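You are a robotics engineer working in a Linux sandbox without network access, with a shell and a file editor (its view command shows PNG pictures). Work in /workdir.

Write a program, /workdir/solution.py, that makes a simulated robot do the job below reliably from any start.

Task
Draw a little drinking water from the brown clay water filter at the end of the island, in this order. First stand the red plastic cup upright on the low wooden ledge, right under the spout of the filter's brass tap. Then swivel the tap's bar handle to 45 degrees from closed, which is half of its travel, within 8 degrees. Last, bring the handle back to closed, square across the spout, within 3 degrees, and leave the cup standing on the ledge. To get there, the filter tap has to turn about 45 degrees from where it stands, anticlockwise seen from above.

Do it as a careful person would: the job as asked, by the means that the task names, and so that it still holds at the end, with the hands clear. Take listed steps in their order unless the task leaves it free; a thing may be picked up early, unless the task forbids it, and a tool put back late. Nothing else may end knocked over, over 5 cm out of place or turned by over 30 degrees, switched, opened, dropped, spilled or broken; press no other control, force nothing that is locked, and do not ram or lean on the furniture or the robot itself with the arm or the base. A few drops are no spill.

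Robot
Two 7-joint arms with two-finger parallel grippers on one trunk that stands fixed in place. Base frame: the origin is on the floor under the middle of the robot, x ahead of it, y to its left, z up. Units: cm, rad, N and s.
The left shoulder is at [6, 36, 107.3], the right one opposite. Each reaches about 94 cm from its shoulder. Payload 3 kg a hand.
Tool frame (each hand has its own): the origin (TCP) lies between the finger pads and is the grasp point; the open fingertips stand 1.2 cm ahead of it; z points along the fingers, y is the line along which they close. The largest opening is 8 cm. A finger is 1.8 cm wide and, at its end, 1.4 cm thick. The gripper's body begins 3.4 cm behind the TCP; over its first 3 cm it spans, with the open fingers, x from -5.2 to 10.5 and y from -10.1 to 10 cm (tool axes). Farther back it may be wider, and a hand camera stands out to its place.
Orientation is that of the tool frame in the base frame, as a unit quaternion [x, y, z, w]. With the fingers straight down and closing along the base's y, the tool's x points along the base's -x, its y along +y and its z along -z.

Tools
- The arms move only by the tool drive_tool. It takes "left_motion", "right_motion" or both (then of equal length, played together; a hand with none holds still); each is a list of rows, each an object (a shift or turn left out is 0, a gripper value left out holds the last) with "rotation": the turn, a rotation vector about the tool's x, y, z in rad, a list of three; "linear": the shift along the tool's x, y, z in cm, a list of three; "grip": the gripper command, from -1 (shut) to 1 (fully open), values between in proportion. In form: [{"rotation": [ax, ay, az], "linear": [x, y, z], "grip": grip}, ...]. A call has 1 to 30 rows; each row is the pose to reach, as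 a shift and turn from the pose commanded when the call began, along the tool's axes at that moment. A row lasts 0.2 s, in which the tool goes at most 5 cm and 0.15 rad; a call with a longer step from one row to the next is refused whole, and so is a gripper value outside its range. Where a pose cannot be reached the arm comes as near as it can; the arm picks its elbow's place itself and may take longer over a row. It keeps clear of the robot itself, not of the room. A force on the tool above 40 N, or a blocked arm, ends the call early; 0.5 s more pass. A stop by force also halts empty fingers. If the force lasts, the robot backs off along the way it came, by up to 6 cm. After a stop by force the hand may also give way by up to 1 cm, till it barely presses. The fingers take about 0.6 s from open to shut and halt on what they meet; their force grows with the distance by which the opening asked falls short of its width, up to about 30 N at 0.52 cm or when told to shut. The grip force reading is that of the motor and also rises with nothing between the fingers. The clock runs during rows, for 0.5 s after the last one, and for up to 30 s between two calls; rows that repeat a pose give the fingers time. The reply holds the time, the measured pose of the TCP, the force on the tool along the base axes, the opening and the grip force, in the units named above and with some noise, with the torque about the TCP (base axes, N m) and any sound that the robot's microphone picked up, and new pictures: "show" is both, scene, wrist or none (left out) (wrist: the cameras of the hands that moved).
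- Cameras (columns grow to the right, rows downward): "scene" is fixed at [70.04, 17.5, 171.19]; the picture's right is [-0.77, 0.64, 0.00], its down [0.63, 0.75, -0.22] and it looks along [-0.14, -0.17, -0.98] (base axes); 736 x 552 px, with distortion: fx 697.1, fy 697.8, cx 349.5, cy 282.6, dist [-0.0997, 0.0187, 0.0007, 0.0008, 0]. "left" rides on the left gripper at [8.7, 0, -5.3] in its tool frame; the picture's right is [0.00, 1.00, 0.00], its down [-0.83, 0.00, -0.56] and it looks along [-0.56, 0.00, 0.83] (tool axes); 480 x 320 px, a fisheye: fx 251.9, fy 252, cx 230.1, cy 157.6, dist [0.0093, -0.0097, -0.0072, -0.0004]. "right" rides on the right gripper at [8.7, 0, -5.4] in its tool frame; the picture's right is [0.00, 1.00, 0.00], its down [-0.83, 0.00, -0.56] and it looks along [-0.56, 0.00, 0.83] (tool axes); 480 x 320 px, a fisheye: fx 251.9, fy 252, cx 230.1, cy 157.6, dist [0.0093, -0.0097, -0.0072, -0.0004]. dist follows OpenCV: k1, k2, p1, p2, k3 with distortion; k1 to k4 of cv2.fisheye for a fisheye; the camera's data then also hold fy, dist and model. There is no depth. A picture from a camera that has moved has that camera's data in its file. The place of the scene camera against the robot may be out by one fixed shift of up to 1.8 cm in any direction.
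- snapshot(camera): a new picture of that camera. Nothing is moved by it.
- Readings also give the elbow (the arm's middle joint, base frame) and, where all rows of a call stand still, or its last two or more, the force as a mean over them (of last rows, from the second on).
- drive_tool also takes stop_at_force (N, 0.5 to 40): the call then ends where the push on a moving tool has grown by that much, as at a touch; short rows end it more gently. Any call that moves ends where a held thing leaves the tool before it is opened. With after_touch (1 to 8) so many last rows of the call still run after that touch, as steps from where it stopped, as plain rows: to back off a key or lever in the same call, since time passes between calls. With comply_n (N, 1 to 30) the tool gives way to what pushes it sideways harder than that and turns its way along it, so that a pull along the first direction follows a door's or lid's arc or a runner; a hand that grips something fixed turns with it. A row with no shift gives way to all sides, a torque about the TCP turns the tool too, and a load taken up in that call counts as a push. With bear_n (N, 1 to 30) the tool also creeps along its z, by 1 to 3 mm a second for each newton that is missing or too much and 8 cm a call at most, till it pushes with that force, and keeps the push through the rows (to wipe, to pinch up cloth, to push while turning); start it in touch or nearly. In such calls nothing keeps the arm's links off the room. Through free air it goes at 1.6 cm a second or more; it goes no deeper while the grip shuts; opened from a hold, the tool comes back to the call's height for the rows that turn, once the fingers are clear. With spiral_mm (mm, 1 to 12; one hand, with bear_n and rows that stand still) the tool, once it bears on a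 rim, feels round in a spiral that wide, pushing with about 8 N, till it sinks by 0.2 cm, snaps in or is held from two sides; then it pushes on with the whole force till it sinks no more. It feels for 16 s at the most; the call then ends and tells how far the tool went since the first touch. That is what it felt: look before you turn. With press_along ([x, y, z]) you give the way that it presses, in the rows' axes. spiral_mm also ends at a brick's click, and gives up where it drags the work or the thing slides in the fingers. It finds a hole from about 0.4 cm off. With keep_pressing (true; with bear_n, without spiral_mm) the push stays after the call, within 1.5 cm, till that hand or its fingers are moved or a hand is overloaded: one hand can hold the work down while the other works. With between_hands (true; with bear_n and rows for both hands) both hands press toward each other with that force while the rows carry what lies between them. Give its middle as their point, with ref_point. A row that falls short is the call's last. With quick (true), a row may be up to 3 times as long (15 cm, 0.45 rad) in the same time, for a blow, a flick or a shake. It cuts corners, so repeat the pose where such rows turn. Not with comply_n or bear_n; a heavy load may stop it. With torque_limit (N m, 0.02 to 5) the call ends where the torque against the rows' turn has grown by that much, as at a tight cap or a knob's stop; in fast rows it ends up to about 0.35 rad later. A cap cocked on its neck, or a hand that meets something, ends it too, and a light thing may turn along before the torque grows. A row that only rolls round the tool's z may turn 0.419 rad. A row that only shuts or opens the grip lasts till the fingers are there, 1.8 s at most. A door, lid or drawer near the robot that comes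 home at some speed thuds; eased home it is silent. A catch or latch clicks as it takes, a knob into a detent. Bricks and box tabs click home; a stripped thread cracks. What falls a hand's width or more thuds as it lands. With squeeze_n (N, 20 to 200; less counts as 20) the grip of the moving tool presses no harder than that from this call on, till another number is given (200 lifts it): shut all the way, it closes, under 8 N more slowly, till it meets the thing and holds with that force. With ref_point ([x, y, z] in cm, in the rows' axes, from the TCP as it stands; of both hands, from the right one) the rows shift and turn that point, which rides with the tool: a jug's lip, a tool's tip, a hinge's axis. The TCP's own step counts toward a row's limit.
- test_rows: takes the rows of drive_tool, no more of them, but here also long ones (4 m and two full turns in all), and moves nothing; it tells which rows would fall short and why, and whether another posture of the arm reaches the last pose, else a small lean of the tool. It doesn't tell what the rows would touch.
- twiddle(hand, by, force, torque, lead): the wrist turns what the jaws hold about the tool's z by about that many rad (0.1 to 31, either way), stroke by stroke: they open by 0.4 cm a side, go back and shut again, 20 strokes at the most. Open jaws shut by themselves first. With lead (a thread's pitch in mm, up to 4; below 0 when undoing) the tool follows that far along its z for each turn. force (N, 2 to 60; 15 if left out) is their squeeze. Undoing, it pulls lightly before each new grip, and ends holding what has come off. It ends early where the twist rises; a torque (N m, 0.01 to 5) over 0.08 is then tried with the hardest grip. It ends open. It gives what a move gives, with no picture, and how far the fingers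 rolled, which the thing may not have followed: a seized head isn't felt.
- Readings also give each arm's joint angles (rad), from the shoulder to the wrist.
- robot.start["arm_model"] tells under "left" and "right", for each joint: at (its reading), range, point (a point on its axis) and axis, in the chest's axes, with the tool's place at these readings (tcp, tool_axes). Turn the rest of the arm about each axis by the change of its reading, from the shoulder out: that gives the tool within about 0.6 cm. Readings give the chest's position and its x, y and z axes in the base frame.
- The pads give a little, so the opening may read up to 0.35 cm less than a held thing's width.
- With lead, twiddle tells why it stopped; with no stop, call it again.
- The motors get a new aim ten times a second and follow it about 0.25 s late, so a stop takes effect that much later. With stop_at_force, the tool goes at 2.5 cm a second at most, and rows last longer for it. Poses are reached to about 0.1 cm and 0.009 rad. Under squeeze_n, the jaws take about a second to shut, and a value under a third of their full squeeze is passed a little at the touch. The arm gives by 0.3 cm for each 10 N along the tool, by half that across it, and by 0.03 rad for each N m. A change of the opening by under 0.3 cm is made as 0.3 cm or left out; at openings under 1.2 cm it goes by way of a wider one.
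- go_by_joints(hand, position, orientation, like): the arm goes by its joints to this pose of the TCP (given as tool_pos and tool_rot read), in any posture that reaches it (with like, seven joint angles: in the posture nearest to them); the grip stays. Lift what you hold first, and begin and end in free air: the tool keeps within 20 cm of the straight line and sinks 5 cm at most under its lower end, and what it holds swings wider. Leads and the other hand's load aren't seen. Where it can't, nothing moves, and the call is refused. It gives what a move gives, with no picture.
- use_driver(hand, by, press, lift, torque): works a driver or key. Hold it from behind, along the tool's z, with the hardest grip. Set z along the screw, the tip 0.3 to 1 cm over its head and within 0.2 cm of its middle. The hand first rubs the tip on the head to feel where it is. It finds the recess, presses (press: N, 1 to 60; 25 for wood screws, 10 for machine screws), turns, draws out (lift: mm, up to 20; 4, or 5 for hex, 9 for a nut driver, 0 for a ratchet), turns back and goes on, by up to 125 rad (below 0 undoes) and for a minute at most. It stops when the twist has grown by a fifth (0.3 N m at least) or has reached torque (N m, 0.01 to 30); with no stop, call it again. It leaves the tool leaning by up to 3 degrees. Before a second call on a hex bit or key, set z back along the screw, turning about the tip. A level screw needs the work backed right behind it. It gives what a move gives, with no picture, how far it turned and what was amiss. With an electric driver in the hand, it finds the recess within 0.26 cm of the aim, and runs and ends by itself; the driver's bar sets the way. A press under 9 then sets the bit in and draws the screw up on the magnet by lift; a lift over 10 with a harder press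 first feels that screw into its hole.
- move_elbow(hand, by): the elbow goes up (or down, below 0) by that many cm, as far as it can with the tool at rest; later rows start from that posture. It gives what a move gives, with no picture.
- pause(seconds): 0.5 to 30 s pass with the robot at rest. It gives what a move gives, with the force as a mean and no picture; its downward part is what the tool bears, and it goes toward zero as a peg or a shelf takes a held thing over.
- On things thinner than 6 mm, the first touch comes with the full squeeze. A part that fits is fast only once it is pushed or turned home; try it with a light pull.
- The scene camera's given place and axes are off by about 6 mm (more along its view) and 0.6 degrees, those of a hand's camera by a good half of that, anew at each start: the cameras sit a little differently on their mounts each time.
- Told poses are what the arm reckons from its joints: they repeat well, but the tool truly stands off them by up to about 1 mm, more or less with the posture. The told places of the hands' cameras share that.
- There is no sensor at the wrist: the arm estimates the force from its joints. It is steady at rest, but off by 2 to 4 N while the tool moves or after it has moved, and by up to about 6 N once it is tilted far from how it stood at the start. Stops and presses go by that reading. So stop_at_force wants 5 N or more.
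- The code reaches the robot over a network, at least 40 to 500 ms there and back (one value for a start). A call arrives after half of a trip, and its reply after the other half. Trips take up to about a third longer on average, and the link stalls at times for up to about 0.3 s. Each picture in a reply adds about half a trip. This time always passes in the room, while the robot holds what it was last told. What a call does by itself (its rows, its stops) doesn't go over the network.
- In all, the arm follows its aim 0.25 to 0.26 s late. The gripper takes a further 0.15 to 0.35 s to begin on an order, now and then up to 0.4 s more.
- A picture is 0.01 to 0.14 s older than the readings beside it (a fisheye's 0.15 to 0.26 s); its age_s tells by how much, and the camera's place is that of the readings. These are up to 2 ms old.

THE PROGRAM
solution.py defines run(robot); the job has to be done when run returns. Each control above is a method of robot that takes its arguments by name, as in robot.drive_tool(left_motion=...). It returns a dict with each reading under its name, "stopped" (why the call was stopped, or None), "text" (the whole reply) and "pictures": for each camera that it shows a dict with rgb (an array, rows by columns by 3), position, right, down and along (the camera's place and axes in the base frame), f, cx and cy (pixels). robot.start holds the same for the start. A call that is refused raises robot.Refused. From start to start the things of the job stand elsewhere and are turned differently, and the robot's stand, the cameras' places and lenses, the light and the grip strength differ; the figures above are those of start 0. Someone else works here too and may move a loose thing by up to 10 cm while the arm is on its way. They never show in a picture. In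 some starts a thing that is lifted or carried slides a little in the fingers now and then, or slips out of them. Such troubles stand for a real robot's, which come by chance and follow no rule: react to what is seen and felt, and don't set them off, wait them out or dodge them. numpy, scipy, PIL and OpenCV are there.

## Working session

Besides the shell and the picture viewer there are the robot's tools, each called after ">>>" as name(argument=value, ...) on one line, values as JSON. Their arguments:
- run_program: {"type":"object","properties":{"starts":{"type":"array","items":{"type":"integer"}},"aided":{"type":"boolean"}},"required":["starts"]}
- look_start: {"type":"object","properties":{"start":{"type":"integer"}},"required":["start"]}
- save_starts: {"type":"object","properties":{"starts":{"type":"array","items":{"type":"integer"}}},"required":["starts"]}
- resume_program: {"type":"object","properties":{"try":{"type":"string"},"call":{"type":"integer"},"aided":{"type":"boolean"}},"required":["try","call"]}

Start 0 reads:
time_s: 0.0
left_tool_pos: [58.63, 28.23, 112.33]
left_tool_rot: [0.0, 1.0, 0.0, 0.0]
left_ft_force: [0.0, 0.0, 0.0]
left_wrist_torque: [0.0, 0.0, 0.0]
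left_finger_gap: 8.0
left_finger_force: 0.0
left_joint angles: [0.094, -0.082, 0.051, 2.028, 0.003, 1.194, 0.143]
left_elbow: [11.6, 35.09, 139.51]
right_tool_pos: [52.81, -16.27, 119.65]
right_tool_rot: [0.0, 1.0, 0.0, 0.0]
right_ft_force: [0.0, 0.0, 0.0]
right_wrist_torque: [0.0, 0.0, 0.0]
right_finger_gap: 8.0
right_finger_force: 0.1
right_joint angles: [0.298, -0.173, 0.093, 1.941, 0.016, 1.372, 0.386]
right_elbow: [8.31, -34.5, 139.8]
chest position: [-0.0, -0.01, 107.3]
chest axes: [[1.0, 0.0, 0.0], [0.0, 1.0, 0.0], [0.0, 0.0, 1.0]]
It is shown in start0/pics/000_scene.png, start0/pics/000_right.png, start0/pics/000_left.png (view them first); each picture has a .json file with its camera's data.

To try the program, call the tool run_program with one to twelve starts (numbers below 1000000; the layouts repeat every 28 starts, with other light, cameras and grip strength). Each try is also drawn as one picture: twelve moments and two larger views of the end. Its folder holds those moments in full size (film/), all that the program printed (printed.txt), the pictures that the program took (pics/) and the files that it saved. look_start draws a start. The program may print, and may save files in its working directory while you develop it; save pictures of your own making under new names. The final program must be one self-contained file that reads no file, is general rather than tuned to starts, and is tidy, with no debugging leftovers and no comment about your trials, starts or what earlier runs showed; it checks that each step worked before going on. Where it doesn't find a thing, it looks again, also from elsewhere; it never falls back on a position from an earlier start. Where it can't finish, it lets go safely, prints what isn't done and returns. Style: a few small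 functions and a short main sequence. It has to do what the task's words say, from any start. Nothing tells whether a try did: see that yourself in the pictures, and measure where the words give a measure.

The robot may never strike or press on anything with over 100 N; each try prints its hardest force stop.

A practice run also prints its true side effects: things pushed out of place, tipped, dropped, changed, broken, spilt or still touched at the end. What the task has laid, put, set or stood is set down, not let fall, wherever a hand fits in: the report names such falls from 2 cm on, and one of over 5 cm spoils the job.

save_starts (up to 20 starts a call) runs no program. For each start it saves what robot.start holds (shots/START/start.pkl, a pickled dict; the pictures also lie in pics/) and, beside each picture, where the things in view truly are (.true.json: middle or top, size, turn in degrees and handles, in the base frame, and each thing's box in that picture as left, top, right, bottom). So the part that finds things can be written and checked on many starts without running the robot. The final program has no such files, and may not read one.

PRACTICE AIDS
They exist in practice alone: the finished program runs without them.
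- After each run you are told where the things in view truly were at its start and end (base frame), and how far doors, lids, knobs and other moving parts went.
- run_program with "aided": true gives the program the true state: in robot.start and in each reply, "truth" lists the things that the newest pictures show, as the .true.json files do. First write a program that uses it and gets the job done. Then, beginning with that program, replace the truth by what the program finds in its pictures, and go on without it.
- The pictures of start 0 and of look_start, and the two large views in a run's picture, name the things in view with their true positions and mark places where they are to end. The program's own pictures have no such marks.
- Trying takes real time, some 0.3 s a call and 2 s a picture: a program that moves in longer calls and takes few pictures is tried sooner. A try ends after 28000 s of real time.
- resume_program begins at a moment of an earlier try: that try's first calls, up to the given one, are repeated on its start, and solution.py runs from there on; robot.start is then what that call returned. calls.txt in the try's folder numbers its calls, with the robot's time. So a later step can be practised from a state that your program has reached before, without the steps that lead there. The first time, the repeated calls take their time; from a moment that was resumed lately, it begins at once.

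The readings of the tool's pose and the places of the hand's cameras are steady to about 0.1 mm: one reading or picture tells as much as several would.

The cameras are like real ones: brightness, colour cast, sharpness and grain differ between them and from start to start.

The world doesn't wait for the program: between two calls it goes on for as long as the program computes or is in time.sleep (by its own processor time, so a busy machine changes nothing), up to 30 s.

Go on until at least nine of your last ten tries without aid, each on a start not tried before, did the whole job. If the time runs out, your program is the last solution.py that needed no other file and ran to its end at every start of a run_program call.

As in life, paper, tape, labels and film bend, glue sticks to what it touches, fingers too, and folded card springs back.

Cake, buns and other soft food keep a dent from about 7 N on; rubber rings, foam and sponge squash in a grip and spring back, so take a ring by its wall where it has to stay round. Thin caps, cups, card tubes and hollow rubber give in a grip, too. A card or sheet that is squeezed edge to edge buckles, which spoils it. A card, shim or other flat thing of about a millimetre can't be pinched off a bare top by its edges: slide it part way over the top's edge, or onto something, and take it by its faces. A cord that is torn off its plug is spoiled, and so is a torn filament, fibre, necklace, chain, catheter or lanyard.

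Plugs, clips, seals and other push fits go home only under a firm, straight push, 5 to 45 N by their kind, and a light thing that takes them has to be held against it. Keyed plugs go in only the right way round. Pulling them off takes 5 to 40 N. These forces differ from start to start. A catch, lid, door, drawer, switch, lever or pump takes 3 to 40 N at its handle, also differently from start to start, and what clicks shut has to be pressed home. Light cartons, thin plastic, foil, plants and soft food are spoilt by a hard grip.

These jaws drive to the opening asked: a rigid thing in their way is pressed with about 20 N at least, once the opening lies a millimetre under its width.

```bash
cd /workdir; ls -laR . | head -50; cat start0/pics/*.json
```

```text
.:
total 16
drwxr-xr-x  4 agent agent 4096 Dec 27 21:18 .
drwxr-xr-x 22 root  root  4096 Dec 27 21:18 ..
drwxr-xr-x  2 agent agent 4096 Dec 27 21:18 pics
drwxr-xr-x  3 agent agent 4096 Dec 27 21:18 start0

./pics:
total 8
drwxr-xr-x 2 agent agent 4096 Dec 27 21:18 .
drwxr-xr-x 4 agent agent 4096 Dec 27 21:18 ..

./start0:
total 12
drwxr-xr-x 3 agent agent 4096 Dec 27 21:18 .
drwxr-xr-x 4 agent agent 4096 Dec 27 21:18 ..
drwxr-xr-x 2 agent agent 4096 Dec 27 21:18 pics

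./start0/pics:
total 944
drwxr-xr-x 2 agent agent   4096 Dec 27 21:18 .
drwxr-xr-x 3 agent agent   4096 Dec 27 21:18 ..
-rw-r--r-- 1 agent agent    271 Jan  1  1970 000_left.json
-rw-r--r-- 1 agent agent 211036 Jan  1  1970 000_left.png
-rw-r--r-- 1 agent agent    271 Jan  1  1970 000_right.json
-rw-r--r-- 1 agent agent 209801 Jan  1  1970 000_right.png
-rw-r--r-- 1 agent agent    272 Jan  1  1970 000_scene.json
-rw-r--r-- 1 agent agent 518990 Jan  1  1970 000_scene.png
{"position": [50.02, 28.25, 117.75], "right": [0.0007, 1.0, 0.0019], "down": [0.8258, -0.0017, 0.5639], "along": [0.5639, 0.0011, -0.8258], "f": 251.9, "cx": 230.1, "cy": 157.6, "fy": 252.0, "dist": [0.0093, -0.0097, -0.0072, -0.0004], "model": "fisheye", "age_s": 0.217}{"position": [44.12, -16.3, 124.98], "right": [0.0012, 1.0, 0.0019], "down": [0.8263, -0.0021, 0.5632], "along": [0.5632, 0.0009, -0.8263], "f": 251.9, "cx": 230.1, "cy": 157.6, "fy": 252.0, "dist": [0.0093, -0.0097, -0.0072, -0.0004], "model": "fisheye", "age_s": 0.232}{"position": [70.04, 17.5, 171.19], "right": [-0.7669, 0.6418, 0.0], "down": [0.6267, 0.7488, -0.216], "along": [-0.1386, -0.1656, -0.9764], "f": 697.1, "cx": 349.5, "cy": 282.6, "fy": 697.8, "dist": [-0.0997, 0.0187, 0.0007, 0.0008, 0], "model": "radial", "age_s": 0.024}
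```

View /workdir/start0/pics/000_scene.png

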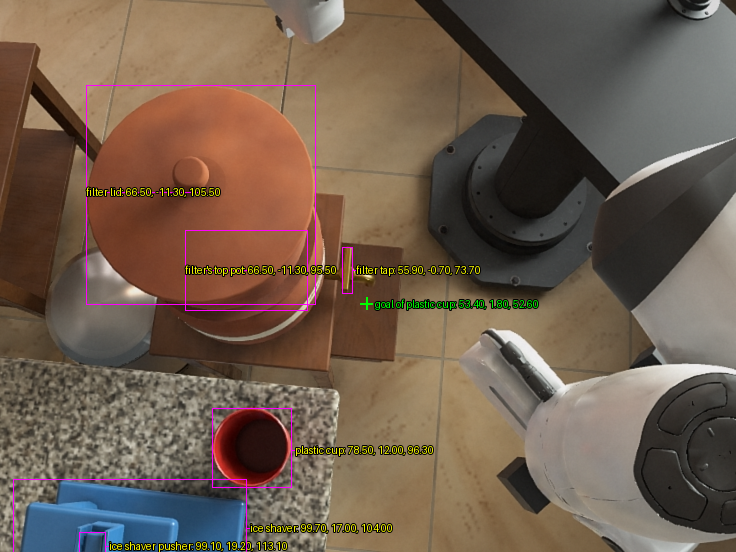

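View /workdir/start0/pics/000_right.png

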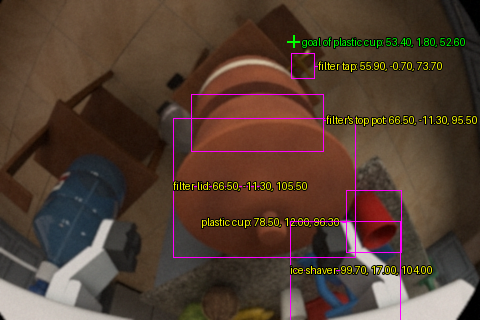

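View /workdir/start0/pics/000_left.png

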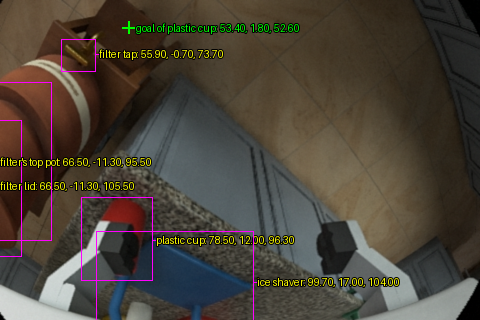

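>>> save_starts(starts=[0,1,2,3,4,5,6,7,8,9,10,11,12,13,14,15,16,17,18,19])

```text
shots/0: start.pkl, pics/000_scene.true.json, pics/000_right.true.json, pics/000_left.true.json
shots/1: start.pkl, pics/000_scene.true.json, pics/000_right.true.json, pics/000_left.true.json
shots/2: start.pkl, pics/000_scene.true.json, pics/000_right.true.json, pics/000_left.true.json
shots/3: start.pkl, pics/000_scene.true.json, pics/000_right.true.json, pics/000_left.true.json
shots/4: start.pkl, pics/000_scene.true.json, pics/000_right.true.json, pics/000_left.true.json
shots/5: start.pkl, pics/000_scene.true.json, pics/000_right.true.json, pics/000_left.true.json
shots/6: start.pkl, pics/000_scene.true.json, pics/000_right.true.json, pics/000_left.true.json
shots/7: start.pkl, pics/000_scene.true.json, pics/000_right.true.json, pics/000_left.true.json
shots/8: start.pkl, pics/000_scene.true.json, pics/000_right.true.json, pics/000_left.true.json
shots/9: start.pkl, pics/000_scene.true.json, pics/000_right.true.json, pics/000_left.true.json
shots/10: start.pkl, pics/000_scene.true.json, pics/000_right.true.json, pics/000_left.true.json
shots/11: start.pkl, pics/000_scene.true.json, pics/000_right.true.json, pics/000_left.true.json
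shots/12: start.pkl, pics/000_scene.true.json, pics/000_right.true.json, pics/000_left.true.json
shots/13: start.pkl, pics/000_scene.true.json, pics/000_right.true.json, pics/000_left.true.json
shots/14: start.pkl, pics/000_scene.true.json, pics/000_right.true.json, pics/000_left.true.json
shots/15: start.pkl, pics/000_scene.true.json, pics/000_right.true.json, pics/000_left.true.json
shots/16: start.pkl, pics/000_scene.true.json, pics/000_right.true.json, pics/000_left.true.json
shots/17: start.pkl, pics/000_scene.true.json, pics/000_right.true.json, pics/000_left.true.json
shots/18: start.pkl, pics/000_scene.true.json, pics/000_right.true.json, pics/000_left.true.json
shots/19: start.pkl, pics/000_scene.true.json, pics/000_right.true.json, pics/000_left.true.json
```

>>> save_starts(starts=[20,21,22,23,24,25,26,27])

```text
shots/20: start.pkl, pics/000_scene.true.json, pics/000_right.true.json, pics/000_left.true.json
shots/21: start.pkl, pics/000_scene.true.json, pics/000_right.true.json, pics/000_left.true.json
shots/22: start.pkl, pics/000_scene.true.json, pics/000_right.true.json, pics/000_left.true.json
shots/23: start.pkl, pics/000_scene.true.json, pics/000_right.true.json, pics/000_left.true.json
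shots/24: start.pkl, pics/000_scene.true.json, pics/000_right.true.json, pics/000_left.true.json
shots/25: start.pkl, pics/000_scene.true.json, pics/000_right.true.json, pics/000_left.true.json
shots/26: start.pkl, pics/000_scene.true.json, pics/000_right.true.json, pics/000_left.true.json
shots/27: start.pkl, pics/000_scene.true.json, pics/000_right.true.json, pics/000_left.true.json
```

```bash
cd /workdir; ls shots/0 shots/0/pics; cat shots/0/pics/*.true.json; python3 -c "
import pickle,pprint
d=pickle.load(open('shots/0/start.pkl','rb'))
for k,v in d.items():
    if k=='pictures':
        for c,p in v.items(): print(c,{a:(b if a!='rgb' else b.shape) for a,b in p.items()})
    else: print(k,v)
"; nproc; free -g; python3 -c "import cv2,scipy,numpy;print(cv2.__version__,scipy.__version__,numpy.__version__)"; pip list 2>/dev/null
```

```text
shots/0:
pics
start.pkl

shots/0/pics:
000_left.json
000_left.png
000_left.true.json
000_right.json
000_right.png
000_right.true.json
000_scene.json
000_scene.png
000_scene.true.json
{"time_s": 0.0, "things": [{"name": "plastic cup", "centre": [78.5, 12.0, 96.3], "size": [7.6, 7.2, 9.5], "yaw": -45.0, "tilt": 0, "foot_top_z": [91.5, 101.0], "box": [81, 197, 152, 280]}, {"name": "filter's cup ledge", "top": [53.4, 1.8, 52.6], "size": [10.0, 10.0], "yaw": -45.0}, {"name": "filter tap", "centre": [55.9, -0.7, 73.7], "handles": [[55.9, -0.7, 73.9]], "moves": "turns", "axis": [0.0, 0.0, 1.0], "pivot": [55.9, -0.7, 72.0], "now": 0.0, "shut_open": [0.0, 90.0], "box": [61, 39, 95, 71]}, {"name": "filter lid", "centre": [66.5, -11.3, 105.5], "size": [23.6, 23.6, 5.8], "yaw": -45.0, "tilt": 0, "foot_top_z": [102.6, 108.4], "handles": [[66.5, -11.3, 107.4]], "box": [-49, 120, 21, 256]}, {"name": "filter's top pot", "centre": [66.5, -11.3, 95.5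], "size": [22.4, 22.4, 14.1], "yaw": -45.0, "tilt": 0, "foot_top_z": [88.5, 102.6], "box": [-47, 82, 51, 240]}, {"name": "ice shaver pusher", "centre": [99.1, 19.2, 113.1], "handles": [[105.0, 25.1, 114.8]], "moves": "turns", "axis": [0.71, -0.71, 0.0], "pivot": [90.9, 11.0, 114.3], "now": -0.0, "shut_open": [0.0, 115.0]}, {"name": "ice shaver", "centre": [99.7, 17.0, 104.0], "size": [25.0, 21.0, 25.0], "yaw": -135.0, "tilt": 0, "foot_top_z": [91.5, 116.5], "box": [96, 231, 253, 334]}]}{"time_s": 0.0, "things": [{"name": "plastic cup", "centre": [78.5, 12.0, 96.3], "size": [7.6, 7.2, 9.5], "yaw": -45.0, "tilt": 0, "foot_top_z": [91.5, 101.0], "box": [346, 190, 401, 252]}, {"name": "filter's cup ledge", "top": [53.4, 1.8, 52.6], "size": [10.0, 10.0], "yaw": -45.0}, {"name": "filter tap", "centre": [55.9, -0.7, 73.7], "handles": [[55.9, -0.7, 73.9]], "moves": "turns", "axis": [0.0, 0.0, 1.0], "pivot": [55.9, -0.7, 72.0], "now": 0.0, "shut_open": [0.0, 90.0], "box": [291, 53, 314, 78]}, {"name": "filter lid", "centre": [66.5, -11.3, 105.5], "size": [23.6, 23.6, 5.8], "yaw": -45.0, "tilt": 0, "foot_top_z": [102.6, 108.4], "handles": [[66.5, -11.3, 107.4]], "box": [173, 118, 355, 257]}, {"name": "filter's top pot", "centre": [66.5, -11.3, 95.5], "size": [22.4, 22.4, 14.1], "yaw": -45.0, "tilt": 0, "foot_top_z": [88.5, 102.6], "box": [191, 94, 323, 151]}, {"name": "ice shaver pusher", "centre": [99.1, 19.2, 113.1], "handles": [[105.0, 25.1, 114.8]], "moves": "turns", "axis": [0.71, -0.71, 0.0], "pivot": [90.9, 11.0, 114.3], "now": -0.0, "shut_open": [0.0, 115.0]}, {"name": "ice shaver", "centre": [99.7, 17.0, 104.0], "size": [25.0, 21.0, 25.0], "yaw": -135.0, "tilt": 0, "foot_top_z": [91.5, 116.5], "box": [290, 221, 400, 324]}]}{"time_s": 0.0, "things": [{"name": "plastic cup",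 "centre": [78.5, 12.0, 96.3], "size": [7.6, 7.2, 9.5], "yaw": -45.0, "tilt": 0, "foot_top_z": [91.5, 101.0], "box": [212, 408, 291, 487]}, {"name": "filter's cup ledge", "top": [53.4, 1.8, 52.6], "size": [10.0, 10.0], "yaw": -45.0}, {"name": "filter tap", "centre": [55.9, -0.7, 73.7], "handles": [[55.9, -0.7, 73.9]], "moves": "turns", "axis": [0.0, 0.0, 1.0], "pivot": [55.9, -0.7, 72.0], "now": 0.0, "shut_open": [0.0, 90.0], "box": [342, 247, 352, 293]}, {"name": "filter lid", "centre": [66.5, -11.3, 105.5], "size": [23.6, 23.6, 5.8], "yaw": -45.0, "tilt": 0, "foot_top_z": [102.6, 108.4], "handles": [[66.5, -11.3, 107.4]], "box": [86, 85, 315, 304]}, {"name": "filter's top pot", "centre": [66.5, -11.3, 95.5], "size": [22.4, 22.4, 14.1], "yaw": -45.0, "tilt": 0, "foot_top_z": [88.5, 102.6], "box": [185, 230, 307, 310]}, {"name": "ice shaver pusher", "centre": [99.1, 19.2, 113.1], "handles": [[105.0, 25.1, 114.8]], "moves": "turns", "axis": [0.71, -0.71, 0.0], "pivot": [90.9, 11.0, 114.3], "now": -0.0, "shut_open": [0.0, 115.0], "box": [79, 532, 105, 578]}, {"name": "ice shaver", "centre": [99.7, 17.0, 104.0], "size": [25.0, 21.0, 25.0], "yaw": -135.0, "tilt": 0, "foot_top_z": [91.5, 116.5], "box": [13, 479, 246, 581]}]}stopped None
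text time_s: 0.0
left_tool_pos: [58.63, 28.23, 112.33]
left_tool_rot: [0.0, 1.0, 0.0, 0.0]
left_ft_force: [0.0, 0.0, 0.0]
left_wrist_torque: [0.0, 0.0, 0.0]
left_finger_gap: 8.0
left_finger_force: 0.0
left_joint angles: [0.094, -0.082, 0.051, 2.028, 0.003, 1.194, 0.143]
left_elbow: [11.6, 35.09, 139.51]
right_tool_pos: [52.81, -16.27, 119.65]
right_tool_rot: [0.0, 1.0, 0.0, 0.0]
right_ft_force: [0.0, 0.0, 0.0]
right_wrist_torque: [0.0, 0.0, 0.0]
right_finger_gap: 8.0
right_finger_force: 0.1
right_joint angles: [0.298, -0.173, 0.093, 1.941, 0.016, 1.372, 0.386]
right_elbow: [8.31, -34.5, 139.8]
chest position: [-0.0, -0.01, 107.3]
chest axes: [[1.0, 0.0, 0.0], [0.0, 1.0, 0.0], [0.0, 0.0, 1.0]]
time_s 0.0
left_tool_pos [58.63, 28.23, 112.33]
left_tool_rot [0.0, 1.0, 0.0, 0.0]
left_ft_force [0.0, 0.0, 0.0]
left_wrist_torque [0.0, 0.0, 0.0]
left_finger_gap 8.0
left_finger_force 0.0
left_joint angles [0.094, -0.082, 0.051, 2.028, 0.003, 1.194, 0.143]
left_elbow [11.6, 35.09, 139.51]
right_tool_pos [52.81, -16.27, 119.65]
right_tool_rot [0.0, 1.0, 0.0, 0.0]
right_ft_force [0.0, 0.0, 0.0]
right_wrist_torque [0.0, 0.0, 0.0]
right_finger_gap 8.0
right_finger_force 0.1
right_joint angles [0.298, -0.173, 0.093, 1.941, 0.016, 1.372, 0.386]
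right_elbow [8.31, -34.5, 139.8]
chest position [-0.0, -0.01, 107.3]
chest axes [[1.0, 0.0, 0.0], [0.0, 1.0, 0.0], [0.0, 0.0, 1.0]]
scene {'position': array([ 70.04,  17.5 , 171.19]), 'right': array([-0.7669,  0.6418,  0.    ]), 'down': array([ 0.6267,  0.7488, -0.216 ]), 'along': array([-0.1386, -0.1656, -0.9764]), 'f': 697.1, 'cx': 349.5, 'cy': 282.6, 'fy': 697.8, 'dist': array([-0.0997,  0.0187,  0.0007,  0.0008,  0.    ]), 'model': 'radial', 'age_s': 0.024, 'rgb': (552, 736, 3)}
right {'position': array([ 44.12, -16.3 , 124.98]), 'right': array([0.0012, 1.    , 0.0019]), 'down': array([ 0.8263, -0.0021,  0.5632]), 'along': array([ 0.5632,  0.0009, -0.8263]), 'f': 251.9, 'cx': 230.1, 'cy': 157.6, 'fy': 252.0, 'dist': array([ 0.0093, -0.0097, -0.0072, -0.0004]), 'model': 'fisheye', 'age_s': 0.232, 'rgb': (320, 480, 3)}
left {'position': array([ 50.02,  28.25, 117.75]), 'right': array([7.0e-04, 1.0e+00, 1.9e-03]), 'down': array([ 0.8258, -0.0017,  0.5639]), 'along': array([ 0.5639,  0.0011, -0.8258]), 'f': 251.9, 'cx': 230.1, 'cy': 157.6, 'fy': 252.0, 'dist': array([ 0.0093, -0.0097, -0.0072, -0.0004]), 'model': 'fisheye', 'age_s': 0.217, 'rgb': (320, 480, 3)}
arm_model {'left': {'at': [0.0946, -0.08168, 0.05044, 2.0286, 0.00436, 1.19415, 0.14329], 'range': [[-2.86234, 2.86234], [-1.72788, 1.72788], [-2.86234, 2.86234], [0.10472, 3.03687], [-2.86234, 2.86234], [-0.57596, 3.12414], [-3.64774, 2.07694]], 'point': [[6.0, 36.0, 0.0], [6.0, 36.0, 0.0], [3.43, 36.24, 31.49], [11.57, 35.05, 32.17], [49.91, 29.49, 25.73], [49.91, 29.49, 25.73], [58.63, 28.23, 15.04]], 'axis': [[0.0, 0.0, -1.0], [0.0945, 0.9955, 0.0], [0.0812, -0.0077, -0.9967], [0.1444, 0.9895, 0.0041], [-0.9205, 0.1328, 0.3674], [0.1428, 0.9898, 0.0], [-0.0004, 0.0, 1.0]], 'slides': [False, False, False, False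, False, False, False], 'tcp': [58.63, 28.23, 5.04], 'tool_axes': [[-1.0, 0.0, -0.0004], [0.0, 1.0, 0.0], [0.0004, 0.0, -1.0]]}, 'right': {'at': [0.2981, -0.17244, 0.09215, 1.94116, 0.01623, 1.37218, 0.38607], 'range': [[-2.86234, 2.86234], [-1.72788, 1.72788], [-2.86234, 2.86234], [0.10472, 3.03687], [-2.86234, 2.86234], [-0.57596, 3.12414], [-3.64774, 2.07694]], 'point': [[6.0, -36.0, 0.0], [6.0, -36.0, 0.0], [0.82, -37.59, 31.13], [8.33, -34.49, 32.54], [44.67, -19.59, 33.05], [44.67, -19.59, 33.05], [52.82, -16.28, 22.35]], 'axis': [[0.0, 0.0, 1.0], [-0.2936, 0.9559, 0.0], [-0.164, -0.0504, 0.9852], [-0.3791, 0.9252, -0.0158], [0.9083, 0.3688, -0.1974], [-0.3762, 0.9266, 0.0002], [-0.0002, 0.0001, -1.0]], 'slides': [False, False, False, False, False, False, False], 'tcp': [52.82, -16.28, 12.35], 'tool_axes': [[-1.0, 0.0004, 0.0002], [0.0004, 1.0, 0.0001], [-0.0002, 0.0001, -1.0]]}}
2
               total        used        free      shared  buff/cache   available
Mem:               3           0           3           0           0           3
Swap:              0           0           0
4.12.0 1.16.1 2.3.5
```

```bash
cd /workdir; cat > sheet.py <<'E'
import pickle,numpy as np,cv2,sys
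def load(s): return pickle.load(open(f'shots/{s}/start.pkl','rb'))
for k in range(0,28,7):
  pass
for k,rng in enumerate([range(0,12),range(12,24),range(24,28)]):
    ims=[]
    for s in rng:
        im=load(s)['pictures']['scene']['rgb'][:,:,::-1].copy()
        im=cv2.resize(im,(490,368),interpolation=cv2.INTER_AREA)
        cv2.putText(im,str(s),(5,25),0,0.9,(0,255,255),2)
        ims.append(im)
    rows=[np.hstack(ims[i:i+4]) for i in range(0,len(ims),4)]
    cv2.imwrite(f'pics/sheet{k}.png',np.vstack(rows))
E
python3 sheet.py
```

```text
(no output)
```

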